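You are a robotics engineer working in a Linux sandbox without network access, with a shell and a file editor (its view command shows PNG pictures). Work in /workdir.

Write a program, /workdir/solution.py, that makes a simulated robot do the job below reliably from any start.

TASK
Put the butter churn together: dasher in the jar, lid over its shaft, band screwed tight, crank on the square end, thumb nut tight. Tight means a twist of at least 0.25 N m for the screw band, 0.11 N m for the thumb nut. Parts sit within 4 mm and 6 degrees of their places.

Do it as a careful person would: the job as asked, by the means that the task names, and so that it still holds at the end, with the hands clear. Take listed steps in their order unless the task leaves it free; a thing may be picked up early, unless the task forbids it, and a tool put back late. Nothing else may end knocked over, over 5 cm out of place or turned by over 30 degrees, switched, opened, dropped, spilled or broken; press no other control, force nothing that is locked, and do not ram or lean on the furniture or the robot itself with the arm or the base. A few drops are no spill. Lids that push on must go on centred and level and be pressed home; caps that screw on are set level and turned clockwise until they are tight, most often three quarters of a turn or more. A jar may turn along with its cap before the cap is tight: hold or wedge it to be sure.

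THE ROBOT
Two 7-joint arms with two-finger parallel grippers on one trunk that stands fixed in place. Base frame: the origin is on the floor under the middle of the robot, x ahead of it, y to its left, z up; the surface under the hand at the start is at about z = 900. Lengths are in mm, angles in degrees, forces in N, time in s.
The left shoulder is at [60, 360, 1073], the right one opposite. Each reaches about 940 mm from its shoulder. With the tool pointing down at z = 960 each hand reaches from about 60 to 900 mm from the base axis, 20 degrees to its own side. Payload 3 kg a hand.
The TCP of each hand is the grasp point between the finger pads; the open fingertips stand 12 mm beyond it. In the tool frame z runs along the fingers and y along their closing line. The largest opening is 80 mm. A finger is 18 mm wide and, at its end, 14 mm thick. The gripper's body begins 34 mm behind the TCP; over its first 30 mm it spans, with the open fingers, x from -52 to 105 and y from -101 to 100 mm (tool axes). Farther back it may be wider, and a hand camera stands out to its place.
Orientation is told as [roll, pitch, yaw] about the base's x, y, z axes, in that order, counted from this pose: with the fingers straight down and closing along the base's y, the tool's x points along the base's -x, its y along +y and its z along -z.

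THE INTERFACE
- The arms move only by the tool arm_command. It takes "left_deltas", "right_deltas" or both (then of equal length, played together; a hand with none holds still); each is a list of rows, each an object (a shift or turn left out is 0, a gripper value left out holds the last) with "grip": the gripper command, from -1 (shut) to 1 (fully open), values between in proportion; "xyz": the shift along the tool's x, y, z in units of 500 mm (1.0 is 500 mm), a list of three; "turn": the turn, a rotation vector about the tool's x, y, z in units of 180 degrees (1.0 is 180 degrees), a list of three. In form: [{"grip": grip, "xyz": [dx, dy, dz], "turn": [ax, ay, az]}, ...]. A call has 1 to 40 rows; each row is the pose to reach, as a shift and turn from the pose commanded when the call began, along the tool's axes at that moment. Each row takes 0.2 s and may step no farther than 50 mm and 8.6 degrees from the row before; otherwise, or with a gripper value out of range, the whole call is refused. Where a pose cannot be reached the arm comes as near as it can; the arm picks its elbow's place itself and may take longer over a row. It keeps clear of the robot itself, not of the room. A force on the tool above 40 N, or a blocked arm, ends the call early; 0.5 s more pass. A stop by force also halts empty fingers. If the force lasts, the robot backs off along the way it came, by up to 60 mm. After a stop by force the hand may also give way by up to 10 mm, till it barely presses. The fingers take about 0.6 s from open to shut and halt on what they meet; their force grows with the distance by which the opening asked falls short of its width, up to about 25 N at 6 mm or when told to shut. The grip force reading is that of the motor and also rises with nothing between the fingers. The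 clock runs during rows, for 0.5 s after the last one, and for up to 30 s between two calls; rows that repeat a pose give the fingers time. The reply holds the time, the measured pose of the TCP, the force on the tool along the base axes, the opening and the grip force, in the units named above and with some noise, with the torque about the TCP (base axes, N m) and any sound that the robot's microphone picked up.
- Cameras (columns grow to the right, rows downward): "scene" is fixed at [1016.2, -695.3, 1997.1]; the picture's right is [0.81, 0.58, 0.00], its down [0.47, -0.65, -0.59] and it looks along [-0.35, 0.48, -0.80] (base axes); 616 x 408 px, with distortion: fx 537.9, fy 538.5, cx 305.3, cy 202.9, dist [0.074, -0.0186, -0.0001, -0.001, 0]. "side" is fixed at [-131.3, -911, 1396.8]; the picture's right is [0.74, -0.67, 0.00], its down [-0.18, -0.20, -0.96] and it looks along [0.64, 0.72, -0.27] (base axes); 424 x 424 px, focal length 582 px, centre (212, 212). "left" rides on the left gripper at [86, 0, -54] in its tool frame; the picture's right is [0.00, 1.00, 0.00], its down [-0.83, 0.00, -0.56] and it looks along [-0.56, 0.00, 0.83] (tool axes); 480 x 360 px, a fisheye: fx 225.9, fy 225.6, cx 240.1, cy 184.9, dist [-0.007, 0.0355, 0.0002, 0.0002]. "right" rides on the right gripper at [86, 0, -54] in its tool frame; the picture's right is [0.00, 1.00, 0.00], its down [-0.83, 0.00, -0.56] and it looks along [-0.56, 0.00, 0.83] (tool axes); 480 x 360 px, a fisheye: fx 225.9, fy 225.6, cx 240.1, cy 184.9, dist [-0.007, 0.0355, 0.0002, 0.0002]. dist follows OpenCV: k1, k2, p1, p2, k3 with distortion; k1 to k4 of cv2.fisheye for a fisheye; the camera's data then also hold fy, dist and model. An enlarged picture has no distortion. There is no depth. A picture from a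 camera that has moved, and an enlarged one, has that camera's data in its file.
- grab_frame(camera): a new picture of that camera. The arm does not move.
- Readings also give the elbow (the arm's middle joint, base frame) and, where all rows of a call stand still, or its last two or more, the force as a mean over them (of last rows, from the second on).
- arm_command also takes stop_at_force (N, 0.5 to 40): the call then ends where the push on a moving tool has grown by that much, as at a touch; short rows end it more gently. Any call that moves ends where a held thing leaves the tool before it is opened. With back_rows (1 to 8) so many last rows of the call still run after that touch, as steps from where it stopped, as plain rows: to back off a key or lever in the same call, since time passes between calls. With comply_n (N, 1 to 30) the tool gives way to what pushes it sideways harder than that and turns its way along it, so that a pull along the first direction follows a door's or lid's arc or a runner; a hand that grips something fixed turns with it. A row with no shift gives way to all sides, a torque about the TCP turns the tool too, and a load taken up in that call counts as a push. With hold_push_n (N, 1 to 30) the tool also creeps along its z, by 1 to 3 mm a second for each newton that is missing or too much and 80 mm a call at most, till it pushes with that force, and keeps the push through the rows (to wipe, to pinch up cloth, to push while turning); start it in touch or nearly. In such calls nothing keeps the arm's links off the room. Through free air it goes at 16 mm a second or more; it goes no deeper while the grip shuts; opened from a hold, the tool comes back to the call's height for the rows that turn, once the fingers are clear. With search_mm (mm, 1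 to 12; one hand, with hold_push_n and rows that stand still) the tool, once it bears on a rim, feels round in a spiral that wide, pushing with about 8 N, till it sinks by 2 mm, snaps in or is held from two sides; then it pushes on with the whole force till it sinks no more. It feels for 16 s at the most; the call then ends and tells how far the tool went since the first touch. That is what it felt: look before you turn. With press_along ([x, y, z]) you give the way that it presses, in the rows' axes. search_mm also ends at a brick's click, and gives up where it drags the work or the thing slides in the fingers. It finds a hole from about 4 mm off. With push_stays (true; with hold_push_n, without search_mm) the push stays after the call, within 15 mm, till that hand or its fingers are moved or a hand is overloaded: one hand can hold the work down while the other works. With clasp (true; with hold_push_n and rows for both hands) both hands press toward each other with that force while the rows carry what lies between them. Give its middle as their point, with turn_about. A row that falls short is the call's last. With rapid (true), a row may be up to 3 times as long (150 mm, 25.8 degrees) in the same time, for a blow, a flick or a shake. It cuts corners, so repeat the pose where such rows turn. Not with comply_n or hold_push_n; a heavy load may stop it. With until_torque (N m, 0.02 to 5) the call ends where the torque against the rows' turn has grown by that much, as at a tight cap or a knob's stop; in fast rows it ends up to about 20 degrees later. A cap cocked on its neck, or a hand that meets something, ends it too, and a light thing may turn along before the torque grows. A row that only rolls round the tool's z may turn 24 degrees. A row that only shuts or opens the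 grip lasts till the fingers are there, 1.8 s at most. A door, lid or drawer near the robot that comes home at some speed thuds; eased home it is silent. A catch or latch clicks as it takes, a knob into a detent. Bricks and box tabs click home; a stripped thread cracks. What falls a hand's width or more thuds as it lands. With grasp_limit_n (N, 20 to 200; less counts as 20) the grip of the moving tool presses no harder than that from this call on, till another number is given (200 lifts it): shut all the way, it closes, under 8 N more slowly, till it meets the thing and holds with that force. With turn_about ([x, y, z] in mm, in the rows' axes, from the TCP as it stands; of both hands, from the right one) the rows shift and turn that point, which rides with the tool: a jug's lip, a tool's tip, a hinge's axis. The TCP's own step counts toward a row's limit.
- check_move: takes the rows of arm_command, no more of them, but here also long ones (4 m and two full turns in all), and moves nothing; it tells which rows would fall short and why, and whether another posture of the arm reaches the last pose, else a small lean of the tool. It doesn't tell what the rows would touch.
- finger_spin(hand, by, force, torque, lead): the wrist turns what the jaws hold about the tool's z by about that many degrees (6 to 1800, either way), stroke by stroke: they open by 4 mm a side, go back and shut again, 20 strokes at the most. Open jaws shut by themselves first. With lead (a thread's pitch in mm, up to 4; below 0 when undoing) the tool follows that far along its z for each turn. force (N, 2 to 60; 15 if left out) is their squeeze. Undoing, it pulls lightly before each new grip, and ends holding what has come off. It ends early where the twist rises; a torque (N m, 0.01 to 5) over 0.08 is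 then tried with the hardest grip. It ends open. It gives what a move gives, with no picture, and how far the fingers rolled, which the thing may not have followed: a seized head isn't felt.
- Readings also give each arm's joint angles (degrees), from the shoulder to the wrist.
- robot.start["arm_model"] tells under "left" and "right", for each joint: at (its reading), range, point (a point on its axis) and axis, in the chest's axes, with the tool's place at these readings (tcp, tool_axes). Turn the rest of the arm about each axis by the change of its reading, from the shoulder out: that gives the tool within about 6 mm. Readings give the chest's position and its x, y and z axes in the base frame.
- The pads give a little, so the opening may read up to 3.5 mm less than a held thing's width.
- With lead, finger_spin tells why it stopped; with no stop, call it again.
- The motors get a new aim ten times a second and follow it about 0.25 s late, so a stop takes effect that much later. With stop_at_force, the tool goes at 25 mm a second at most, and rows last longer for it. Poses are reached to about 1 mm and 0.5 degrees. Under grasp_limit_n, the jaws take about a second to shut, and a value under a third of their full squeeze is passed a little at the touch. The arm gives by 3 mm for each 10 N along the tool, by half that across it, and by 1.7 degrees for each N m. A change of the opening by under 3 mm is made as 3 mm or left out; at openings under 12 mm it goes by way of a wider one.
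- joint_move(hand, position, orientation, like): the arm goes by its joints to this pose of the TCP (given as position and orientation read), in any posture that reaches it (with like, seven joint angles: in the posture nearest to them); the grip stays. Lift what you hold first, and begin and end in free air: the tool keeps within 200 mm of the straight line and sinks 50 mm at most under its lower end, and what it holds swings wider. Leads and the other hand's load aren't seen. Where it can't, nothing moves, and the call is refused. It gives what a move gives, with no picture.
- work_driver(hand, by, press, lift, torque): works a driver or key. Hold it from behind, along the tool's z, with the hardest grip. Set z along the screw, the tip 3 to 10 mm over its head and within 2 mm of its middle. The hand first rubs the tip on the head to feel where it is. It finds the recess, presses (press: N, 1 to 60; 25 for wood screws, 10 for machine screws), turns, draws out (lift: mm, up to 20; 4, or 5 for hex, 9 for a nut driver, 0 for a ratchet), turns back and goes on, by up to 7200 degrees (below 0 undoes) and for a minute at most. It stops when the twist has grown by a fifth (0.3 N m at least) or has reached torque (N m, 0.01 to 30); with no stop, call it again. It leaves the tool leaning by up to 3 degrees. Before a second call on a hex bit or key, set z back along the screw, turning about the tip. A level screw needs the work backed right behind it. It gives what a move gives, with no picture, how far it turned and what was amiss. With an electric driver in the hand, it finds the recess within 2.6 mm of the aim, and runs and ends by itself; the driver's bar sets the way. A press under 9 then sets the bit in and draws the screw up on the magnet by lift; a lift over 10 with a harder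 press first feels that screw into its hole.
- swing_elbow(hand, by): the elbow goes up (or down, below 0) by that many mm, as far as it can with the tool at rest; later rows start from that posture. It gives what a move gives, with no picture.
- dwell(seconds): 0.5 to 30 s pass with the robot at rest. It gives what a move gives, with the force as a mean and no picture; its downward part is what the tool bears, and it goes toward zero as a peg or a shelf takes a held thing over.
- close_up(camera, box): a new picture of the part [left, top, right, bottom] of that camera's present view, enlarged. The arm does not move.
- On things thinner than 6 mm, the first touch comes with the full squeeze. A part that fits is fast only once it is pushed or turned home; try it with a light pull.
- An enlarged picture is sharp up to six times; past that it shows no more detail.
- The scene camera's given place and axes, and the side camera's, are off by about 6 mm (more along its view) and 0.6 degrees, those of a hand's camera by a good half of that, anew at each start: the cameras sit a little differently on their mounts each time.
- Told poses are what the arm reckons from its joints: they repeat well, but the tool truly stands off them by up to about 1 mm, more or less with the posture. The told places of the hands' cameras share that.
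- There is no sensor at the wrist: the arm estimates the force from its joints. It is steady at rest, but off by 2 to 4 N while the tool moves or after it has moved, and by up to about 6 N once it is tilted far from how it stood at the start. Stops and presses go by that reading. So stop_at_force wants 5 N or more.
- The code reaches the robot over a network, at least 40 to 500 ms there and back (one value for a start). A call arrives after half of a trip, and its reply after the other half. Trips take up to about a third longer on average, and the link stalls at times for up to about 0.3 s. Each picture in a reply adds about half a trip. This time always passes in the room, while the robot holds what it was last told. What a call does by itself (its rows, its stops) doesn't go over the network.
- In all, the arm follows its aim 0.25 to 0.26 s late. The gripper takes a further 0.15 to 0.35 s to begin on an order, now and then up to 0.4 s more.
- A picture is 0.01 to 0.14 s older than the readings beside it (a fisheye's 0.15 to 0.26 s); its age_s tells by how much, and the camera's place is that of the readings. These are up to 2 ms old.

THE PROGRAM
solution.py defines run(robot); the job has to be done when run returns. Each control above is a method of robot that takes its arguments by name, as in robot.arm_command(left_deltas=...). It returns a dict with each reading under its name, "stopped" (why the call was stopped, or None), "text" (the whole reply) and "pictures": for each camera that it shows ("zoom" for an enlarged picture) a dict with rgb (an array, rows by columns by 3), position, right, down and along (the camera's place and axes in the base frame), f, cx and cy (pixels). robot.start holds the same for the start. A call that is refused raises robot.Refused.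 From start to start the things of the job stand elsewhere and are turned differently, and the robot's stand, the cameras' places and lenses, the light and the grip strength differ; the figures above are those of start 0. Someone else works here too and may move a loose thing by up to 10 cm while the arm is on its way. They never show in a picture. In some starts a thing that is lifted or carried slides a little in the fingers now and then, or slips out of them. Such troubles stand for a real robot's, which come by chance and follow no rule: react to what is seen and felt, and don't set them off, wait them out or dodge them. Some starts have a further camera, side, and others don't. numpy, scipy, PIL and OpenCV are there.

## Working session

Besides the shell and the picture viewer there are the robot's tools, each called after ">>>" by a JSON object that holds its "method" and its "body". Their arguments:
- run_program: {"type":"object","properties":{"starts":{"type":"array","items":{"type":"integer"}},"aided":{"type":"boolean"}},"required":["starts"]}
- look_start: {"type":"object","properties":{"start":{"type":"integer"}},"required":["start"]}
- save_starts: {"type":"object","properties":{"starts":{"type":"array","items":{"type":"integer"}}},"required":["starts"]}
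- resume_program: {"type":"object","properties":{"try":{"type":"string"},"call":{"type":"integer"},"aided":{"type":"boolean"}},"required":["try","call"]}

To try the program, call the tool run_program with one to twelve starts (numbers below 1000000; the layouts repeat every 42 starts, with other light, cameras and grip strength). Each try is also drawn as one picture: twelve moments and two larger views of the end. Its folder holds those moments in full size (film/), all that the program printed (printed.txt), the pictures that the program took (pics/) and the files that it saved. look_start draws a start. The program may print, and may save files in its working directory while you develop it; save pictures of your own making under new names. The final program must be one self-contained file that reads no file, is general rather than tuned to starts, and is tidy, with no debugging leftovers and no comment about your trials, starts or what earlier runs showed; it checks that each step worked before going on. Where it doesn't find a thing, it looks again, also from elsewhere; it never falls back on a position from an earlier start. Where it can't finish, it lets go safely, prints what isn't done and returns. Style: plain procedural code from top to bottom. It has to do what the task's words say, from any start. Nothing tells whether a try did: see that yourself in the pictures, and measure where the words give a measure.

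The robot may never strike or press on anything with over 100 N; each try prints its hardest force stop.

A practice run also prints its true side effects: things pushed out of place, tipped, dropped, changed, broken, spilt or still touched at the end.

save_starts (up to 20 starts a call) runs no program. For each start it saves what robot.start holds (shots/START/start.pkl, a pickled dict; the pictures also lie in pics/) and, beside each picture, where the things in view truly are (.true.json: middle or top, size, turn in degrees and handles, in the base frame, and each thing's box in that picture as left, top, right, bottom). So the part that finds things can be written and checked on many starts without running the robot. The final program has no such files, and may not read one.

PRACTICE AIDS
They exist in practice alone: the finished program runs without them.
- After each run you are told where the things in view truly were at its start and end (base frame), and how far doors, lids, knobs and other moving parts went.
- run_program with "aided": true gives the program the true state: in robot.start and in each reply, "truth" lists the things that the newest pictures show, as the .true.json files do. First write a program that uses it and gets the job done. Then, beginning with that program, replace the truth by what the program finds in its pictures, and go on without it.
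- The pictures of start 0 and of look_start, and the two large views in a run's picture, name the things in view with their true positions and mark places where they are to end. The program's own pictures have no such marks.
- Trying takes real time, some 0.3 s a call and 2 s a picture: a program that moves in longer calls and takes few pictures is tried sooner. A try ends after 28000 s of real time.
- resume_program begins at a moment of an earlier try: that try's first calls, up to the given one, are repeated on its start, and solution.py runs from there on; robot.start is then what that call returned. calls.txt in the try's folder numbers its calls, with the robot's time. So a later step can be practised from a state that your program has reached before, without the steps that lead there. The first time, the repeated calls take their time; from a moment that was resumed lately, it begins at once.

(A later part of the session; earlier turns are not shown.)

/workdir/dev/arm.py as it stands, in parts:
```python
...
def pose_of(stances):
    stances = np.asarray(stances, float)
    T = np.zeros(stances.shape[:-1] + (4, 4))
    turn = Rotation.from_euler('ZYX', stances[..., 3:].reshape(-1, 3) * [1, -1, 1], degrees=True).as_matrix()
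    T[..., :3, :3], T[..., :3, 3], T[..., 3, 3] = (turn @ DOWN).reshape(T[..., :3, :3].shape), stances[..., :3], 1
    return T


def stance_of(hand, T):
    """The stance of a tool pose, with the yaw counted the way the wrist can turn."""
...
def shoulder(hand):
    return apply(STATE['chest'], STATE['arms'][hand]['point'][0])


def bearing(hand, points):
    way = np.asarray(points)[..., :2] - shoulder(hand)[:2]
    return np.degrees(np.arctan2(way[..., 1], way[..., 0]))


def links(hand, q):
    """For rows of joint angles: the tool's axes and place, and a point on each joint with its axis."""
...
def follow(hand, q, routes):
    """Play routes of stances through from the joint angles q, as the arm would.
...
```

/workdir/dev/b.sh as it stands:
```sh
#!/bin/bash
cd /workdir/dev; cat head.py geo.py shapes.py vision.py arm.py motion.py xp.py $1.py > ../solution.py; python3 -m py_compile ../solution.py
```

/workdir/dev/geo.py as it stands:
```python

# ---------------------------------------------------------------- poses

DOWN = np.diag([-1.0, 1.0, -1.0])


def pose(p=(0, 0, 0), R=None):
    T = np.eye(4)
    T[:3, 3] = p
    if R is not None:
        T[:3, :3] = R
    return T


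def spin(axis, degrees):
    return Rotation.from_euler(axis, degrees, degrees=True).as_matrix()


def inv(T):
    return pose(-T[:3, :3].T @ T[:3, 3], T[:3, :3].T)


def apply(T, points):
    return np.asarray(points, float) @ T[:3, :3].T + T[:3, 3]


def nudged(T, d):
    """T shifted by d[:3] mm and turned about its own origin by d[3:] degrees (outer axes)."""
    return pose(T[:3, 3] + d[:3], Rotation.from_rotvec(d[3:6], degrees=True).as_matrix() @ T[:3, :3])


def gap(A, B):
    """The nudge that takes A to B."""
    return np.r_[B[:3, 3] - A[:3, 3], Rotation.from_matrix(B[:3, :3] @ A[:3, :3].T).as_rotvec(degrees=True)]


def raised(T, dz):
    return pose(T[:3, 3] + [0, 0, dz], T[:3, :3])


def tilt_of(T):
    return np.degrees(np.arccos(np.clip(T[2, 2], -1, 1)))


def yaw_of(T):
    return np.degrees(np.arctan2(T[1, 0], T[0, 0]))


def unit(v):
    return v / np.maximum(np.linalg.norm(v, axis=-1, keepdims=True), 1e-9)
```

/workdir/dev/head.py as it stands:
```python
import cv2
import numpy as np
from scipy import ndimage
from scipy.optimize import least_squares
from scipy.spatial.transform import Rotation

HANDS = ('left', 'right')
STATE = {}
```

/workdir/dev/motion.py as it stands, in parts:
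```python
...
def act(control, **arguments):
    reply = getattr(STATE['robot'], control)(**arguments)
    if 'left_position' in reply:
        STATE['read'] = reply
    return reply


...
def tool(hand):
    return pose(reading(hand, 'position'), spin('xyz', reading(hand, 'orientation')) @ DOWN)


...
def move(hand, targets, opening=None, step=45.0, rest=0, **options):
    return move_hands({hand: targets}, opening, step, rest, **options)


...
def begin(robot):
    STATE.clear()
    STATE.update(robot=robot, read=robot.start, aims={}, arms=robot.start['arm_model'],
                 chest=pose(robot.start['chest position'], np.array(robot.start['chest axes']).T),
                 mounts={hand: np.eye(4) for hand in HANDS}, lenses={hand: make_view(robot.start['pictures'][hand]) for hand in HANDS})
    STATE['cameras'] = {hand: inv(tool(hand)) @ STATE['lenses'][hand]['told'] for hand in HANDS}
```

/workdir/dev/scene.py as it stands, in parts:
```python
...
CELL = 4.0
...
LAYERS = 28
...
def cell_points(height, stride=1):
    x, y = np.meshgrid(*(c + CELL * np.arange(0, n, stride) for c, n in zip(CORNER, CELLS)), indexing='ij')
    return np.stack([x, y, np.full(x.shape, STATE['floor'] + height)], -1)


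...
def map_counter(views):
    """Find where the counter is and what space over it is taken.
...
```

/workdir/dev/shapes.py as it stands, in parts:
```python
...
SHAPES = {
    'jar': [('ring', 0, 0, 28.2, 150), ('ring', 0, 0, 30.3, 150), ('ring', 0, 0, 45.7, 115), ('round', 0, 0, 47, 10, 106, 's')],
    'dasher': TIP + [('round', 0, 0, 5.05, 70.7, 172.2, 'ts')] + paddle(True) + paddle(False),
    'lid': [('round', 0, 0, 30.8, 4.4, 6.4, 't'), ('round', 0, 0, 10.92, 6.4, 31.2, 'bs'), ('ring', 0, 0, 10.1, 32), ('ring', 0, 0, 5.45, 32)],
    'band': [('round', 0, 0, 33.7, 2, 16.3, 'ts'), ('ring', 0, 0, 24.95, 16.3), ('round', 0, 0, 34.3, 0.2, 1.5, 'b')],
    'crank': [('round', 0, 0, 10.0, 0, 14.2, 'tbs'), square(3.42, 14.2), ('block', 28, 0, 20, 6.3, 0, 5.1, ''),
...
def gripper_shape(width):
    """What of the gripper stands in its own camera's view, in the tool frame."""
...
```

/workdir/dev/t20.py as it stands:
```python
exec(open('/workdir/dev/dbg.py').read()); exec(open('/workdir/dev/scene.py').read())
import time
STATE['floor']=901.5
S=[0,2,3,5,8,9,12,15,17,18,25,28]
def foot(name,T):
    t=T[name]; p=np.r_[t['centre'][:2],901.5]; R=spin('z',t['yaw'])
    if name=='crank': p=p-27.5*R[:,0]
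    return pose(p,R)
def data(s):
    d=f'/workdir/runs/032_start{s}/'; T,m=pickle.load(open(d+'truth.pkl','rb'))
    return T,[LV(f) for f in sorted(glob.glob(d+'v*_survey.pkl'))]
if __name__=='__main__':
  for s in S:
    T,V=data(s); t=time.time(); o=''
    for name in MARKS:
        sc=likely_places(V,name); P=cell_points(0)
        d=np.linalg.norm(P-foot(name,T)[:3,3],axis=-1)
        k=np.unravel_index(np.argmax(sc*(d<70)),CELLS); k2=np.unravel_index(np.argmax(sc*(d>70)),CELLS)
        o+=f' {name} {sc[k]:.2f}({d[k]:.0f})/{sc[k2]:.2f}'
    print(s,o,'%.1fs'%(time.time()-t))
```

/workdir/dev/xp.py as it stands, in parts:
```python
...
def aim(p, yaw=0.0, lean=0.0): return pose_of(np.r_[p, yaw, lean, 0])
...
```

View /workdir/runs/031_start20/film.png

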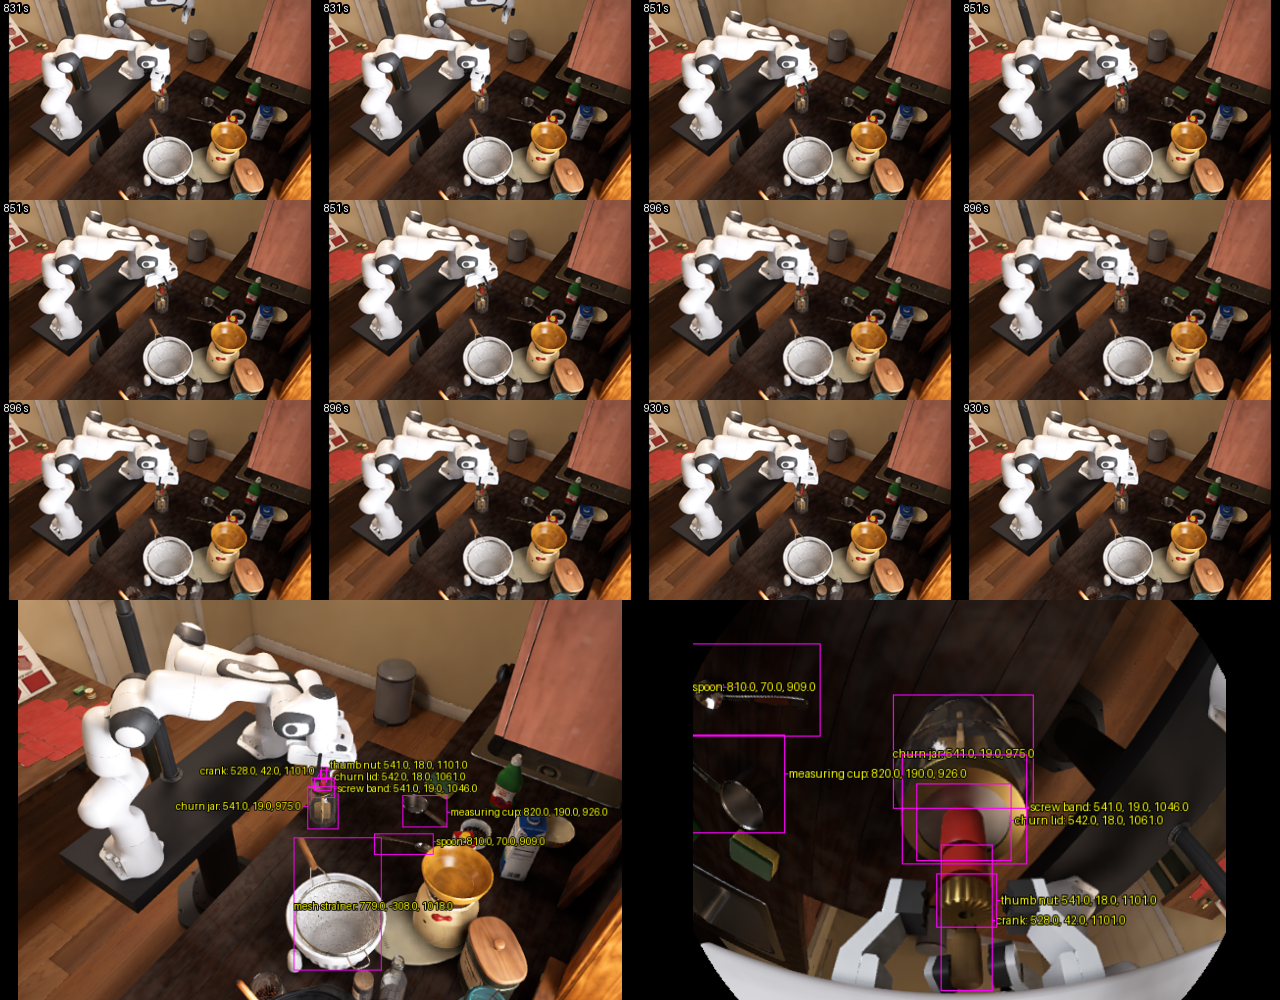

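```bash
cd /workdir/dev; cat >> shapes.py <<'E'


BODY = [('block', 0, 0, 20, 102, -80, -34, ''), ('block', 0, 0, 31, 102, -112, -80, ''), ('block', -41, 0, 11, 16, -80, -45, ''),
        ('block', 92, 0, 18, 18, -82, -48, ''), ('block', 52, 0, 24, 14, -100, -62, ''), ('block', 0, 60, 25, 32, -152, -112, ''),
        ('round', 0, 0, 48, -260, -112, '')]


def surface(shape, step=12.0):
    """Points all over the solid pieces and the rings of a shape."""
    points = []
    for kind, *d in shape:
        if kind != 'line':
            x, y, half_x, half_y, z0, z1 = {'block': d[:6], 'round': d[:3] + d[2:5], 'ring': d[:3] + d[2:4] + d[3:4]}[kind]
            half = np.array([half_x, half_y, (z1 - z0) / 2])
            cube = np.stack(np.meshgrid(*(np.linspace(-1, 1, int(2 * h / step) + 2) for h in half)), -1).reshape(-1, 3)
            cube = cube[abs(cube).max(1) == 1]
            if kind != 'block':
                cube[:, :2] = unit(cube[:, :2]) * abs(cube[:, :2]).max(1, keepdims=True)
            points.append(cube * half + [x, y, (z0 + z1) / 2])
    return np.vstack(points)


def hand_points(opening=None):
    """Points on the hand in the tool frame; without an opening, the fingers are left out."""
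    return surface(BODY + (gripper_shape(opening)[1:] if opening else []))
E
sed -i 's/^from scipy.optimize import least_squares/from scipy.spatial import cKDTree/' head.py
cat > plan.py <<'E'


# ---------------------------------------------------------------- planning

PARKED = {'left': np.array([380.0, 500, 1230, -45, 0, 0]), 'right': np.array([380.0, -500, 1230, 45, 0, 0])}
EASY_POSTURE = {'left': [24, -35, 0, 125, 0, 90, -21], 'right': [-24, -35, 0, 125, 0, 90, 21]}
LEANS = (0, -15, -30, -42, 15, 25)
CRUISE = 265.0

# Where a part is gripped: the middle of the pads in the part's frame, and the part's width there.
GRIPS = {'dasher': [(0, 0, 165, 10)], 'lid': [(0, 0, 27, 21.8)], 'band': [(0, 0, 11, 67.4)],
         'crank': [(0, 0, 9, 20), (55.3, 0, 29, 17)], 'nut': [(0, 0, 9, 20.5)]}

# Where a part goes: the part that guides it, and over that one's foot the heights at which it enters and is seated.
SEATS = {'dasher': ('jar', 150, 6.7), 'lid': ('dasher', 197.5, 137.9), 'band': ('lid', 59.6, -2.8),
         'crank': ('dasher', 197.5, 172.6), 'nut': ('dasher', 197.5, 192.5)}


def opening_for(width):
    return min(80.0, width + 22)


def obstacles(without=(), extra=np.zeros((0, 3))):
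    """A search tree of all that stands on the counter, but for the parts named."""
    parts = [apply(P, surface(SHAPES[name], 6)) for name, P in STATE['parts'].items() if name not in without]
    return cKDTree(np.vstack([STATE['clutter'], extra] + parts))


def placed(stances, points):
    T = pose_of(stances)
    return points @ T[..., :3, :3].swapaxes(-1, -2) + T[..., None, :3, 3]


def room(tree, points, enough=30.0):
    """For each row of points, the least distance from an obstacle."""
    return np.minimum(tree.query(points.reshape(len(points), -1, 3), distance_upper_bound=enough)[0].min(1), enough)


def arm_room(tree, hand, q):
    """For each row of joint angles, how far the forearm and the wrist stay from the obstacles."""
    R, p, joints, _ = links(hand, q)
    forearm = joints[:, 3:4] + np.linspace(0.3, 1, 8)[:, None] * (joints[:, 4:5] - joints[:, 3:4])
    return room(tree, np.concatenate([forearm, (p[:, None] - np.array([[270], [320]]) * R[:, None, :, 2])], 1), 90) - 60


def between(a, b, count):
    return a[:, None] + np.linspace(0, 1, count)[:, None] * (b - a)[:, None]


def strain(clearance, ease):
    """What speaks against a way of moving: little room, or little ease in the joints."""
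    cost = (30 - np.minimum(clearance, 30)) ** 2 / 20 + (25 - np.minimum(ease, 25)) ** 2 / 30
    return np.where((clearance < STATE['margin']) | (ease < 2), np.inf, cost)


def cheapest(cost, count):
    order = np.argsort(cost, kind='stable')[:count]
    return order[np.isfinite(cost[order])]


def grip_pose(centre, yaw, lean, ground):
    """The tool pose with the middle of the pads at centre, or as much higher as keeps the fingertips off the ground."""
    a = np.radians(abs(lean))
    z = max(centre[2], ground + 2.5 + 9 * (np.cos(a) + np.sin(a)) - 1.2 * np.sin(2 * a))
    return pose_of([centre[0], centre[1], z, yaw, lean, 0]) @ pose([0, 0, -3])


def at_height(stances, z):
    return np.c_[stances[:, :2], np.broadcast_to(z, len(stances)), stances[:, 3:]]


def from_park(hand, corners):
    """The joint angles at the corners of routes that begin at the parking place, and the ease of each route."""
    routes = np.stack([np.tile(PARKED[hand], (len(corners[0]), 1))] + corners, 1)
    q, ease = follow(hand, STATE['postures'][hand], routes)
    return q, ease[:, -1]


def ways_in(name, grip):
    """Clear ways of taking a part by this grip: the tool poses at the grip and where the approach begins, and the room on the way."""
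    P, body = STATE['parts'][name], hand_points()
    centre, own = apply(P, grip[:3]), apply(P, surface(SHAPES[name], 6))
    if 20 < tilt_of(P) < 160:
        yaws = np.degrees(np.arctan2(P[1, 2], P[0, 2])) + np.array([0, 180])
    elif name == 'crank' and grip[0] == 0:
        yaws = yaw_of(P) + np.array([-10, 0, 10, 170, 180, 190])
    else:
        yaws = range(0, 360, 15)
    ground = max(STATE['floor'], own[:, 2].min())
    tree = obstacles([name], own[np.linalg.norm(own - centre, axis=1) > 45])
    holds = [grip_pose(centre, yaw, lean, ground) for yaw in yaws for lean in LEANS]
    holds = stance_of('left', np.array([T for T in holds if apply(T, body)[:, 2].min() > STATE['floor'] + 5]))
    points = hand_points(opening_for(grip[3]))
    holds = holds[room(tree, placed(holds, points)) >= STATE['margin']]
    slants = np.repeat([0, 40, -40, 70, -70], len(holds))
    holds = np.tile(holds, (5, 1))
    starts = holds + 110 * np.c_[(pose_of(np.c_[holds[:, :4], slants, 0 * slants])[:, :3, 2] * -1), np.zeros((len(holds), 3))]
    path = np.concatenate([between(holds, starts, 5), between(starts, at_height(starts, STATE['floor'] + CRUISE), 5)[:, 1:]], 1)
    eyes = placed(starts, STATE['cameras']['left'][None, :3, 3])[:, 0]
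    sight = room(obstacles([name]), between(eyes, np.tile(centre, (len(eyes), 1)), 12)[:, :-2])
    return pose_of(holds), pose_of(starts), np.minimum(room(tree, placed(path, points)), sight), 0.03 * abs(slants)


def ways_to_take(name, grip):
    """For each hand, the easiest few ways of taking a part at each lean, as (hand, cost, hold, start, joint angles)."""
    holds, starts, clearance, cost = ways_in(name, grip)
    ways = []
    for hand in HANDS:
        hold, start = stance_of(hand, holds), stance_of(hand, starts)
        q, ease = from_park(hand, [at_height(start, np.maximum(start[:, 2], STATE['floor'] + CRUISE)), start, hold])
        total = cost + 0.1 * abs(hold[:, 4]) + strain(np.minimum(clearance, arm_room(obstacles(), hand, q[:, -1])), ease)
        for lean in LEANS:
            ways += [(hand, total[k], hold[k], start[k], q[k, 1]) for k in cheapest(np.where(abs(hold[:, 4] - lean) < 1, total, np.inf), 5)]
    return ways


def look_pose(T):
    """The tool pose drawn back from T, so that the camera sees what lies under the held part."""
    return pose(T[:3, 3] - 45 * unit(T[:3, 0] * [1, 1, 0]) + [0, 0, 20], T[:3, :3])


def plan_carry(name, grips, goals, entry, leans):
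    """The easiest way to bring a part to one of the goals, from so far above it and with a lean in this range, or None."""
    plans, tree, beside = [], obstacles([name]), obstacles([name, 'dasher'] if entry > 0 and name != 'crank' else [name])
    for grip in grips:
        ways = ways_to_take(name, grip)
        for hand in HANDS:
            options = [(way, goal, goal @ inv(STATE['parts'][name]) @ pose_of(way[2])) for way in ways if way[0] == hand for goal in goals]
            options = [option for option in options if leans[0] <= stance_of(hand, option[2])[4] <= leans[1]]
            if not options:
                continue
            cost, hold, start, q = (np.array([option[0][k] for option in options]) for k in range(1, 5))
            seat = stance_of(hand, np.array([option[2] for option in options]))
            over = at_height(seat, seat[:, 2] + entry + 10)
            look = stance_of(hand, np.array([look_pose(T) for T in pose_of(over)]))
            high = at_height(start, np.maximum(start[:, 2], look[:, 2]))
            q, ease = follow(hand, q, np.stack([start, high, look, over, seat], 1))
            cost = cost + 0.01 * abs(seat[:, 3] - hold[:, 3]) + 0.002 * np.linalg.norm(look[:, :2] - high[:, :2], axis=1)
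            for k in cheapest(cost + strain(30, ease[:, -1]), 60):
                load = apply(inv(pose_of(hold[k])) @ STATE['parts'][name], surface(SHAPES[name]))
                trip = np.concatenate([between(a[k:k + 1], b[k:k + 1], n) for a, b, n in ((hold, start, 4), (start, high, 4), (high, look, 14))], 1)
                clearance = min(room(tree, placed(trip[:, 1:], np.vstack([load, hand_points(grip[3])])))[0], arm_room(tree, hand, q[k, -1:])[0],
                                room(beside, placed(between(over[k:k + 1], seat[k:k + 1], 3), hand_points()))[0])
                plans.append({'cost': cost[k] + strain(clearance, ease[k, -1]), 'hand': hand, 'grip': grip, 'goal': options[k][1],
                              'route': pose_of([start[k], hold[k], high[k], look[k], over[k], seat[k]]), 'dbg': (clearance, ease[k, -1])})
    plans = [plan for plan in plans if np.isfinite(plan['cost'])]
    return min(plans, key=lambda plan: plan['cost']) if plans else None


def plan_fitting(name):
    """A way to bring a part straight to its seat on the churn, or None."""
    guide, entry, seat = SEATS[name]
    goals = [raised(STATE['parts'][guide], seat) @ pose(R=spin('z', a)) for a in range(0, 360, 90 if name == 'crank' else 20)]
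    return plan_carry(name, GRIPS[name][:1], goals, entry - seat, (-52, -40) if name == 'band' else (-45, 28))
E
cat > t23.py <<'E'
__name__='x'; exec(open('/workdir/dev/t20.py').read()); exec(open('/workdir/dev/arm.py').read()); exec(open('/workdir/dev/plan.py').read())
def setup(s):
    st=pickle.load(open(f'/workdir/shots/{s}/start.pkl','rb'))
    STATE.update(arms=st['arm_model'],chest=pose(st['chest position'],np.array(st['chest axes']).T),margin=10)
    STATE['cameras']={h:pose([86,0,-54]) for h in HANDS}
    STATE['postures']={h:follow(h,np.array(EASY_POSTURE[h],float),np.array([[PARKED[h]]*6]))[0][0,-1] for h in HANDS}
    T,V=data(s); f=f'/tmp/map{s}.pkl'
    if not os.path.exists(f): map_counter(V); pickle.dump((STATE['taken'],STATE['counter']),open(f,'wb'))
    STATE['taken'],STATE['counter']=pickle.load(open(f,'rb'))
    STATE['parts']={n:foot(n,T) for n in SHAPES}
    pts=np.stack([cell_points(2*CELL*(k+1),2) for k in range(LAYERS)],2)[STATE['taken']]
    own=cKDTree(np.vstack([apply(P,surface(SHAPES[n],6)) for n,P in STATE['parts'].items()]))
    STATE['clutter']=pts[own.query(pts)[0]>22]
if len(sys.argv)>1 and sys.argv[1]=='go':
  for s in [int(a) for a in sys.argv[2:]] or S:
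    setup(s); J=STATE['parts']['jar']; print('start',s,J[:2,3],[int(np.linalg.norm(J[:2,3]-shoulder(h)[:2])) for h in HANDS],len(STATE['clutter']))
    for name in SEATS:
        t=time.time(); p=plan_fitting(name)
        if p: r=stance_of(p['hand'],p['route']); print(f"  {name:6s} {p['hand']:5s} cost {p['cost']:.1f} pick {r[1,:5].round()} via {(r[0]-r[1])[:3].round()} place yaw {r[-1,3]:.0f}",np.round(p['dbg']),'%.1fs'%(time.time()-t)); STATE['parts'][name]=p['goal']
        else: print('  ',name,'NONE',STATE['parts'][name][:2,3]); g,e,z=SEATS[name]; STATE['parts'][name]=raised(STATE['parts'][g],z)
E
python3 t23.py go 5 17 2; python3 - <<'E'
import sys; sys.argv=['x']
exec(open('/workdir/dev/t23.py').read()); setup(5); print(STATE['postures'], len(hand_points(40)))
E
```

```text
start 5 [762. -71.] [823, 759] 15718
  dasher left  cost 4.5 pick [ 685.  194. 1069. -165.  -30.] via [  0.   0. 110.] place yaw -204 [30. 21.] 6.9s
  lid    right cost 3.3 pick [724.  82. 931. 165. -15.] via [-68.  18.  84.] place yaw 154 [30. 29.] 7.2s
  band   left  cost 16.2 pick [ 695. -225.  918. -180.  -42.] via [-71.   0.  84.] place yaw -193 [16. 38.] 4.1s
{'left': array([ 15.56, -43.43, -26.23, 129.54, -17.69,  90.75, -49.38]), 'right': array([  6.63, -40.87, -20.73, 129.84, -13.39,  89.17, -54.13])} 1844Traceback (most recent call last):
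  File "/workdir/dev/t23.py", line 18, in <module>
    t=time.time(); p=plan_fitting(name)
                     ~~~~~~~~~~~~^^^^^^
  File "<string>", line 154, in plan_fitting
  File "<string>", line 126, in plan_carry
  File "<string>", line 106, in ways_to_take
  File "<string>", line 100, in ways_in
  File "<string>", line 36, in room
ValueError: cannot reshape array of size 0 into shape (0,newaxis,3)
```

```bash
cd /workdir/dev; python3 - <<'E'
s=open('plan.py').read()
s=s.replace("EASY_POSTURE = {'left': [24, -35, 0, 125, 0, 90, -21], 'right': [-24, -35, 0, 125, 0, 90, 21]}","EASY_POSTURE = [-24.0, -40.0, 0.0, 130.0, 0.0, 90.0, -69.0]")
s=s.replace("""    return np.minimum(tree.query(points.reshape(len(points), -1, 3), distance_upper_bound=enough)[0].min(1), enough)""","""    return tree.query(points, distance_upper_bound=enough)[0].min(tuple(range(1, points.ndim - 1)), initial=enough)""")
s=s.replace("""    slants = np.repeat""","""    if not len(holds):
        return None
    slants = np.repeat""")
s=s.replace("""    holds, starts, clearance, cost = ways_in(name, grip)
    ways = []
    for hand in HANDS:
""","""    ways, found = [], ways_in(name, grip)
    for hand in HANDS if found else ():
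        holds, starts, clearance, cost = found
""")
s+='''

def free_spots(name, count):
    """Places on the counter with room for a part and the hand, where the arms reach well and the jar is near."""
    spots = cell_points(0, 8)[ndimage.distance_transform_edt(STATE['counter'])[::8, ::8] * CELL > 60]
    clearance = room(obstacles([name]), spots[:, None] + np.arange(10, 200, 30)[:, None] * [0, 0, 1], 130)
    jar = STATE['parts']['jar'][:3, 3]
    worker = min(HANDS, key=lambda hand: np.linalg.norm(jar - shoulder(hand)))
    far = [np.linalg.norm(spots[:, :2] - shoulder(hand)[:2], axis=1) for hand in HANDS]
    cost = (np.where(clearance > 60, 2 * (130 - clearance), np.inf) + np.maximum(far[HANDS.index(worker)] - 700, 0) * 2
            + 0.2 * np.linalg.norm(spots - STATE['parts'][name][:3, 3], axis=1))
    chosen = []
    for k in cheapest(cost, len(cost)):
        if len(chosen) < count and all(np.linalg.norm(spots[k] - other) > 70 for other in chosen):
            chosen.append(spots[k])
    return chosen, worker


def plan_relay(name):
    """A way to set a part down upright at a place from where it can be fitted, or None."""
    spots, worker = free_spots(name, 4)
    for spot in spots:
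        goals = [pose(spot, spin('z', bearing(worker, spot) + a)) for a in range(0, 360, 180 if name == 'crank' else 30)]
        for entry in (15, 210):
            plan = plan_carry(name, GRIPS[name], goals, entry, (-52, 28), False)
            if plan:
                return plan
    return None
'''
s=s.replace("def plan_carry(name, grips, goals, entry, leans):","def plan_carry(name, grips, goals, entry, leans, onto_churn):")
s=s.replace("obstacles([name, 'dasher'] if entry > 0 and name != 'crank' else [name])","obstacles([name, 'dasher'] if onto_churn else [name])")
s=s.replace("if name == 'band' else (-45, 28))","if name == 'band' else (-45, 28), True)")
open('plan.py','w').write(s)
s=open('shapes.py').read()
s=s.replace("""    return surface(BODY + (gripper_shape(opening)[1:] if opening else []))""","""    return np.vstack([surface(BODY + (gripper_shape(opening)[1:] if opening else []), 14), surface(WRIST, 28)])""")
s=s.replace(""", ('block', 0, 60, 25, 32, -152, -112, ''),
        ('round', 0, 0, 48, -260, -112, '')]""","""]
WRIST = [('block', 0, 60, 25, 32, -152, -112, ''), ('round', 0, 0, 48, -260, -112, '')]""")
open('shapes.py','w').write(s)
s=open('t23.py').read()
s=s.replace("np.array(EASY_POSTURE[h],float)","np.array(EASY_POSTURE)")
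s=s.replace("""        t=time.time(); p=plan_fitting(name)
""","""        t=time.time(); p=plan_fitting(name)
        if not p:
            p=plan_relay(name)
            if p:
                r=stance_of(p['hand'],p['route']); print(f"   RELAY {name} {p['hand']} {p['grip']} cost {p['cost']:.1f} pick {r[1,:5].round()} via {(r[0]-r[1])[:3].round()} to {r[-1,:5].round()} over {r[3,2]:.0f}",np.round(p['dbg'])); STATE['parts'][name]=p['goal']
                p=plan_fitting(name)
""")
open('t23.py','w').write(s)
E
(python3 t23.py go 0 2 3 5 8 9 > /tmp/o1 2>&1 &  python3 t23.py go 12 15 17 18 25 28 > /tmp/o2 2>&1; wait); cat /tmp/o1 /tmp/o2 | sed 's/  */ /g; s/\. / /g'
```

```text
start 0 [662 -11.] [707, 695] 23102
 dasher left cost 9.3 pick [ 789 -8 1069 -60 25.] via [-35 61 84.] place yaw -56 [20 30.] 8.0s
 lid left cost 0.3 pick [673 147 932 45 -0.] via [ 0 0 110.] place yaw 49 [30 27.] 7.7s
 band right cost 16.5 pick [ 713 -318 918 -105 -42.] via [-18 -68 84.] place yaw -77 [16 30.] 3.3s
 crank right cost 12.9 pick [ 704 -185 917 94 -15.] via [ 0 0 110.] place yaw 189 [21 46.] 1.0s
 nut NONE [ 770 -102.]
start 2 [755 25.] [771, 794] 16276
 dasher left cost 3.3 pick [ 768 181 1069 -195 -30.] via [ 0 0 110.] place yaw -196 [30 31.] 5.9s
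 lid left cost 2.1 pick [ 772 282 931 -180 -15.] via [ 0 0 110.] place yaw -177 [30 33.] 8.8s
 band NONE [ 796 -121.]
 crank right cost 9.5 pick [ 696 -158 918 80 25.] via [-12 -70 84.] place yaw 24 [30 13.] 1.1s
 nut NONE [ 907 -127.]
start 3 [508 197.] [476, 714] 32629
 dasher left cost 0.3 pick [ 586 72 1070 0 -0.] via [ 0 0 110.] place yaw -1 [30 43.] 6.4s
 lid right cost 1.7 pick [ 667 -127 932 210 -0.] via [ 0 0 110.] place yaw 211 [30 22.] 6.6s
 band right cost 16.6 pick [ 540 -214 918 120 -42.] via [-35 61 84.] place yaw 143 [16 29.] 5.0s
 crank left cost 1.3 pick [ 568 -54 916 -132 -0.] via [ 0 0 110.] place yaw -130 [30 44.] 2.3s
 nut left cost 0.6 pick [ 667 -13 916 -150 -0.] via [ 0 0 110.] place yaw -139 [30 34.] 8.5s
start 5 [762 -71.] [823, 759] 15718
 dasher left cost 4.7 pick [ 684 195 1069 -195 -42.] via [ 0 0 110.] place yaw -194 [30 28.] 5.3s
 lid right cost 3.3 pick [724 82 931 165 -15.] via [-68 18 84.] place yaw 154 [30 28.] 5.0s
 band right cost 15.5 pick [ 695 -225 918 180 -42.] via [ 0 0 110.] place yaw 187 [16 40.] 3.0s
 crank NONE [ 788 -253.5]
 nut right cost 3.3 pick [ 708 -351 917 180 -15.] via [-71 0 84.] place yaw 179 [30 30.] 3.4s
start 8 [649 1.] [689, 691] 27006
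 dasher left cost 1.8 pick [ 720 129 1069 15 15.] via [ 0 0 110.] place yaw 17 [30 26.] 6.0s
 lid left cost 0.4 pick [ 591 168 932 -195 -0.] via [ 0 0 110.] place yaw -191 [30 34.] 7.0s
 RELAY band right (0, 0, 11, 67.4) cost 34.0 pick [ 734 -184 918 165 -30.] via [-68 18 84.] to [639 192 918 185 -30.] over 1158 [13 37.]
 band left cost 14.6 pick [641 194 918 60 -42.] via [ 0 0 110.] place yaw 57 [16 38.] 13.6s
 crank right cost 8.2 pick [ 716 -291 918 149 -42.] via [-89 53 38.] place yaw 171 [30 42.] 0.4s
 nut right cost 25.4 pick [746 -64 918 90 25.] via [ 0 0 110.] place yaw 89 [15 37.] 2.2s
start 9 [555 68.] [574, 654] 34876
 dasher left cost 0.3 pick [ 644 200 1070 60 -0.] via [ 0 0 110.] place yaw 54 [30 30.] 7.1s
 lid left cost 0.4 pick [545 256 932 45 -0.] via [ 0 0 110.] place yaw 53 [30 29.] 9.8s
 band right cost 21.1 pick [ 596 -170 918 135 -42.] via [-50 50 84.] place yaw 145 [16 45.] 2.6s
 RELAY crank left (55.3, 0, 29, 17) cost 1.4 pick [ 684 110 934 -135 -0.] via [ 0 0 110.] to [554 266 934 -37 -0.] over 978 [30 38.]
 crank left cost 1.5 pick [608 256 916 -1 -0.] via [ 0 0 110.] place yaw -31 [30 45.] 5.2s
 nut left cost 6.0 pick [ 577 -48 918 -135 -42.] via [-50 -50 84.] place yaw -121 [30 53.] 2.2s
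start 12 [761 63.] [761, 818] 32909
 dasher left cost 3.4 pick [ 826 176 1069 -195 -30.] via [ 0 0 110.] place yaw -203 [30 33.] 5.3s
 lid left cost 2.0 pick [ 741 276 931 -165 -15.] via [ 0 0 110.] place yaw -174 [30 38.] 9.6s
 band left cost 14.8 pick [ 650 -132 918 -210 -42.] via [ 0 0 110.] place yaw -209 [16 32.] 4.1s
 crank NONE [ 730.32 -103.65]
 nut left cost 41.1 pick [ 723 -169 918 -165 -42.] via [-68 -18 84.] place yaw -239 [16 9.] 1.3s
start 15 [ 636 -123.] [751, 622] 32182
 dasher right cost 3.0 pick [ 756 48 1069 45 15.] via [-50 -50 84.] place yaw 53 [30 26.] 6.0s
 lid right cost 1.6 pick [662 141 932 60 -0.] via [-35 -61 84.] place yaw 68 [30 27.] 7.1s
 band NONE [ 756 -120.]
 crank right cost 4.7 pick [ 629 -370 918 90 25.] via [ 0 -71 84.] place yaw 58 [30 50.] 1.8s
 nut right cost 9.8 pick [ 796 -246 917 120 -15.] via [-35 61 84.] place yaw 158 [29 37.] 3.0s
start 17 [586 279.] [532, 827] 39361
 dasher left cost 0.2 pick [ 701 246 1070 0 -0.] via [ 0 0 110.] place yaw -2 [30 36.] 6.4s
 lid left cost 2.8 pick [592 170 931 60 25.] via [ 0 0 110.] place yaw 65 [30 43.] 3.8s
 band right cost 14.9 pick [608 13 918 180 -42.] via [ 0 0 110.] place yaw 191 [16 38.] 8.5s
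 RELAY crank left (55.3, 0, 29, 17) cost 17.8 pick [ 671 -177 933 15 25.] via [-100 -27 38.] to [530 30 933 77 25.] over 978 [29 23.]
 crank left cost 1.5 pick [576 0 916 -45 -0.] via [ 0 0 110.] place yaw -69 [30 52.] 2.8s
 nut left cost 1.6 pick [749 43 916 -60 -0.] via [-35 61 84.] place yaw -51 [30 38.] 7.3s
start 18 [752 45.] [760, 802] 13457
 dasher left cost 3.4 pick [ 808 200 1069 -195 -30.] via [ 0 0 110.] place yaw -198 [30 30.] 5.2s
 lid left cost 1.8 pick [ 704 208 931 -195 -15.] via [ 0 0 110.] place yaw -193 [30 28.] 7.3s
 band NONE [ 809 -241.]
 crank NONE [ 887.05 -203 ]
 nut right cost 16.0 pick [ 808 -334 918 165 -42.] via [-68 18 84.] place yaw 165 [16 45.] 2.3s
start 25 [710 81.] [707, 785] 19083
 dasher left cost 2.1 pick [ 792 309 1069 -180 -15.] via [ 0 0 110.] place yaw -172 [30 30.] 5.2s
 lid left cost 8.4 pick [829 170 931 105 -42.] via [-27 100 38.] place yaw 83 [30 22.] 3.3s
 band right cost 34.5 pick [ 751 -51 918 -105 -42.] via [ -27 -100 38.] place yaw -88 [16 11.] 1.0s
 crank NONE [898.41 38.84]
 nut NONE [ 820 -130.]
start 28 [663 -98.] [757, 657] 34285
 dasher NONE [574 4.]
 lid right cost 1.7 pick [679 82 932 165 -0.] via [-68 18 84.] place yaw 158 [30 27.] 6.1s
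 band right cost 35.2 pick [ 619 -292 918 -90 -42.] via [ 0 -71 84.] place yaw -95 [11 28.] 1.4s
 crank NONE [ 784.35 -195.87]
 nut right cost 0.4 pick [ 537 -138 916 45 -0.] via [ 0 0 110.] place yaw 44 [30 38.] 4.2s
```

```bash
cd /workdir/dev; cat > t24.py <<'E'
import sys; A=sys.argv[1:]; sys.argv=['x']
exec(open('/workdir/dev/t23.py').read())
for a in A:
    s,name=a.split(':'); setup(int(s))
    for n in SEATS:
        if n==name: break
        g,e,z=SEATS[n]; STATE['parts'][n]=raised(STATE['parts'][g],z)
    P=STATE['parts'][name]; print(a,P[:2,3],'jar',STATE['parts']['jar'][:2,3])
    C=STATE['clutter']; d=np.linalg.norm(C[:,:2]-P[:2,3],axis=1)
    for z0,z1 in((900,950),(950,1020),(1020,1075),(1075,1200)):
        m=(C[:,2]>z0)&(C[:,2]<=z1); k=np.argmin(np.where(m,d,1e9)); print('   nearest',(C[k]-P[:3,3]).round(),end='')
    print()
    for grip in GRIPS[name]:
        f=ways_in(name,grip)
        if not f: print('  no holds'); continue
        h,st,c,_=f; hs=stance_of('left',h); k=np.argsort(-c)[:4]
        print('  holds',len(h)//5,'ok paths',(c>=10).sum(),'best',[(hs[i,3:5].round().tolist(),round(c[i])) for i in k],'ways',[(w[0][0],round(w[1])) for w in ways_to_take(name,grip)][:8])
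    print('  spots',[p[:2].tolist() for p in free_spots(name,4)[0]])
E
python3 t24.py 0:nut 2:band 2:nut 5:crank 12:crank 15:band 18:band 18:crank 25:crank 25:nut 28:dasher 28:crank| sed 's/  */ /g; s/\. / /g'
```

```text
0:nut [ 770 -102.] jar [662 -11.]
 nearest [ 6 54 40.] nearest [ 6 62 80.] nearest [ -2 -106 152.] nearest [ -2 -138 176.]
 holds 10 ok paths 3 best [([-240.0, 15.0], 21), ([-240.0, -0.0], 18), ([-15.0, -30.0], 11), ([-240.0, -0.0], 4)] ways []
 spots [[672.0, -352.0], [672.0, -160.0], [672.0, -448.0], [672.0, -640.0]]
2:band [ 796 -121.] jar [755 25.]
 nearest [ 132 -151 48.] nearest [ 108 -119 112.] nearest [ 12 -39 144.] nearest [ 52 -103 184.]
 holds 5 ok paths 1 best [([-150.0, -30.0], 12), ([75.0, -15.0], 8), ([-105.0, 15.0], 7), ([-240.0, -15.0], 2)] ways [('r', 30)]
 spots [[736.0, 224.0], [736.0, 320.0], [768.0, 384.0], [800.0, 288.0]]
2:nut [ 907 -127.] jar [755 25.]
 nearest [ 53 -113 40.] nearest [ 45 -81 72.] nearest [-43 -65 152.] nearest [ 53 15 224.]
 holds 16 ok paths 7 best [([75.0, -30.0], 22), ([75.0, -42.0], 20), ([75.0, -42.0], 19), ([90.0, -30.0], 18)] ways []
 spots [[736.0, 224.0], [736.0, 320.0], [768.0, 384.0], [800.0, 288.0]]
5:crank [ 788 -253.5] jar [762 -71.]
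 nearest [ 100 -106 48.] nearest [ 76 -82 112.] nearest [ -4 -18 136.] nearest [ -4 -42 176.]
 no holds
 no holds
 spots [[704.0, -512.0], [672.0, -576.0], [672.0, -192.0], [704.0, -640.0]]
12:crank [ 730.32 -103.65] jar [761 63.]
 nearest [ -2 -16 40.] nearest [30 -0 56.] nearest [ 38 -88 160.] nearest [ 134 -192 184.]
 holds 1 ok paths 1 best [([24.0, 15.0], 10), ([24.0, 15.0], 6), ([24.0, 15.0], 2), ([24.0, 15.0], 2)] ways [('l', 32), ('r', 23)]
 holds 16 ok paths 16 best [([-15.0, -42.0], 23), ([-15.0, -30.0], 21), ([-15.0, -30.0], 16), ([-120.0, 15.0], 15)] ways []
 spots [[672.0, 224.0], [736.0, 256.0], [704.0, 320.0], [672.0, -32.0]]
15:band [ 756 -120.] jar [ 636 -123.]
 nearest [-100 0 32.] nearest [-100 0 56.] nearest [-164 -32 144.] nearest [ -12 -208 176.]
 holds 35 ok paths 98 best [([45.0, -42.0], 30), ([-195.0, 15.0], 30), ([-210.0, 15.0], 30), ([-195.0, 25.0], 30)] ways []
 spots [[640.0, 64.0], [640.0, -512.0], [672.0, -576.0], [640.0, -640.0]]
18:band [ 809 -241.] jar [752 45.]
 nearest [111 -87 48.] nearest [103 -55 112.] nearest [ 7 9 152.] nearest [ 7 1 176.]
 holds 6 ok paths 11 best [([45.0, 25.0], 21), ([30.0, 25.0], 21), ([15.0, 25.0], 20), ([15.0, 25.0], 20)] ways [('r', 7), ('r', 8), ('r', 9), ('r', 9), ('r', 13)]
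 spots [[736.0, 224.0], [736.0, 320.0], [800.0, 288.0], [800.0, 192.0]]
18:crank [ 887.05 -203 ] jar [752 45.]
 nearest [ 41 -117 48.] nearest [ 33 -85 112.] nearest [-23 -37 152.] nearest [-55 -45 176.]
 holds 4 ok paths 7 best [([-109.0, 25.0], 14), ([-99.0, 25.0], 13), ([-99.0, 25.0], 11), ([-109.0, 15.0], 11)] ways []
 holds 55 ok paths 120 best [([-105.0, -0.0], 30), ([-105.0, 15.0], 30), ([-90.0, 15.0], 30), ([-105.0, 25.0], 30)] ways []
 spots [[736.0, 224.0], [736.0, 320.0], [800.0, 288.0], [800.0, 192.0]]
25:crank [898.41 38.84] jar [710 81.]
 nearest [ 158 -119 48.] nearest [ 70 -175 96.] nearest [ 118 -103 168.] nearest [ 30 -111 200.]
 holds 26 ok paths 69 best [([-120.0, 15.0], 30), ([-120.0, 25.0], 30), ([-110.0, 25.0], 30), ([-110.0, 15.0], 30)] ways []
 holds 93 ok paths 107 best [([-90.0, 15.0], 30), ([-105.0, 25.0], 30), ([75.0, -30.0], 30), ([60.0, -30.0], 30)] ways []
 spots [[736.0, 256.0], [768.0, 320.0], [736.0, 384.0], [800.0, 224.0]]
25:nut [ 820 -130.] jar [710 81.]
 nearest [108 -86 48.] nearest [ 92 -70 112.] nearest [ -4 2 144.] nearest [ 60 -54 176.]
 no holds
 spots [[736.0, 256.0], [768.0, 320.0], [736.0, 384.0], [800.0, 224.0]]
28:dasher [574 4.] jar [663 -98.]
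 nearest [ 74 -84 32.] nearest [ 2 -28 96.] nearest [ 106 -284 128.] nearest [ 138 -324 176.]
 holds 144 ok paths 720 best [([-255.0, -15.0], 30), ([75.0, -42.0], 30), ([75.0, 15.0], 30), ([75.0, 25.0], 30)] ways [('l', 0), ('l', 0), ('l', 0), ('l', 0), ('l', 0), ('l', 1), ('l', 1), ('l', 1)]
 spots [[640.0, -576.0], [576.0, -608.0], [672.0, -640.0], [576.0, 128.0]]
28:crank [ 784.35 -195.87] jar [663 -98.]
 nearest [-8 -4 40.] nearest [ 32 -108 112.] nearest [ 32 -108 120.] nearest [ -48 -124 176.]
 no holds
 holds 5 ok paths 5 best [([-240.0, -0.0], 14), ([0.0, -30.0], 12), ([-180.0, 25.0], 12), ([-180.0, 25.0], 11)] ways [('r', 13)]
 spots [[640.0, -576.0], [672.0, -640.0], [576.0, -608.0], [640.0, -384.0]]
```

```bash
cd /workdir/dev; cat > e28.py <<'E'
def run(robot):
    begin(robot); h='right'
    for hh in HANDS:
        s=np.array([380.0, 500 if hh=='left' else -500, 1230, -45 if hh=='left' else 45, 0, 0])
        r=act('joint_move', hand=hh, position=s[:3].tolist(), orientation=[0,0,s[3]], like=[-24,-40,0,130,0,90,-69]); STATE['aims'].clear()
        print(hh, r['time_s'], r[hh+'_position'], r[hh+'_orientation'], r[hh+'_joint angles'])
    for lean, z in ((0,925),(25,935),(32,945),(40,960),(50,975),(-42,935),(-52,935),(-60,945),(-70,955)):
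        move(h,[aim([560,-430,1000],90 if lean>=0 else 270-0*lean,lean) if False else aim([560,-430,1000],90,lean),aim([560,-430,z],90,lean)],40,rest=1)
        move(h,aim([560,-430,905],90,lean),step=2,stop_at_force=5)
        r=STATE['read']; print(lean, r[h+'_position'], r[h+'_force'], r[h+'_moment'], bool(r['stopped']))
        move(h,raised(tool(h),50))
E
./b.sh e28
```

```text
(no output)
```

>>> {"method": "run_program", "body": {"starts": [3]}}

```text
start 3: the program ran to its end; ended at 65 s after 29 calls; force stops 0; side effects: none; picture: runs/033_start3/film.png
truly, at the start (base frame, mm): churn jar middle [508.0, 197.0, 975.0], turned -30.0 degrees; wooden dasher middle [586.0, 72.0, 999.0], turned -49.0 degrees; churn lid middle [667.0, -127.0, 916.0], turned 69.0 degrees; crank middle [590.0, -37.0, 921.0], turned 38.0 degrees; screw band middle [541.0, -216.0, 908.0], turned -53.0 degrees; thumb nut middle [667.0, -13.0, 907.0], turned 59.0 degrees; measuring cup middle [820.0, 140.0, 926.0], turned -15.0 degrees; mesh strainer middle [770.0, -341.0, 1018.0], turned -38.0 degrees; sponge middle [800.0, 310.0, 916.0]
truly, at the end (base frame, mm): churn jar middle [508.0, 197.0, 975.0], turned -30.0 degrees; wooden dasher middle [586.0, 72.0, 999.0], turned -49.0 degrees; churn lid middle [667.0, -127.0, 916.0], turned 69.0 degrees; crank middle [590.0, -37.0, 921.0], turned 38.0 degrees; screw band middle [541.0, -216.0, 908.0], turned -53.0 degrees; thumb nut middle [667.0, -13.0, 907.0], turned 59.0 degrees; salt shaker middle [766.0, -494.0, 935.0], turned -90.0 degrees; mesh strainer middle [770.0, -341.0, 1018.0], turned -38.0 degrees; mixing bowl middle [811.0, -374.0, 974.0], turned -90.0 degrees; cinnamon sugar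 jar middle [793.0, -631.0, 981.0], turned -90.0 degrees; slow cooker dial middle [803.0, -750.0, 943.0], turned to 0.0 degrees (shut 0.0, open 180.0)
truly, parts that move: slow cooker dial turns from 0 (shut) to 180 (open) degrees: 0 at the start, 0 to 0 on the way, 0 at the end; left pantry cupboard door turns from 0 (shut) to 108 (open) degrees: 0 at the start, 0 to 0 on the way, 0 at the end
left 2.7 [379.5, 500.2, 1230.0] [-0.1, 0.0, -45.0] [-22.0, -37.4, -1.2, 130.2, -0.7, 87.2, -67.9]
right 5.6 [380.1, -500.4, 1230.0] [0.0, 0.1, 45.2] [-21.9, -37.4, -1.2, 130.3, -0.8, 87.1, -68.0]
0 [560.6, -429.8, 912.9] [-0.8, -0.2, 2.0] [0.03, -0.14, 0.15] True
25 [559.9, -430.0, 915.1] [0.0, -0.5, 0.9] [0.11, -0.23, 0.04] True
32 [560.0, -430.0, 915.5] [-0.9, -1.0, 2.4] [0.07, -0.17, 0.02] True
40 [560.3, -430.3, 924.2] [-1.7, -1.0, 2.0] [-0.08, -0.07, 0.16] True
50 [560.4, -429.8, 942.0] [-1.8, -1.5, 1.8] [0.02, -0.03, -0.02] True
-42 [560.9, -429.9, 915.6] [0.9, 2.0, 1.3] [-0.06, 0.02, 0.03] True
-52 [560.0, -430.1, 915.0] [0.6, 1.1, 0.8] [-0.09, -0.02, -0.08] True
-60 [560.2, -430.7, 922.8] [0.3, 0.5, 1.2] [0.09, 0.09, -0.06] True
-70 [560.6, -429.8, 934.0] [0.2, 1.4, 1.8] [0.06, 0.06, 0.12] True
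```

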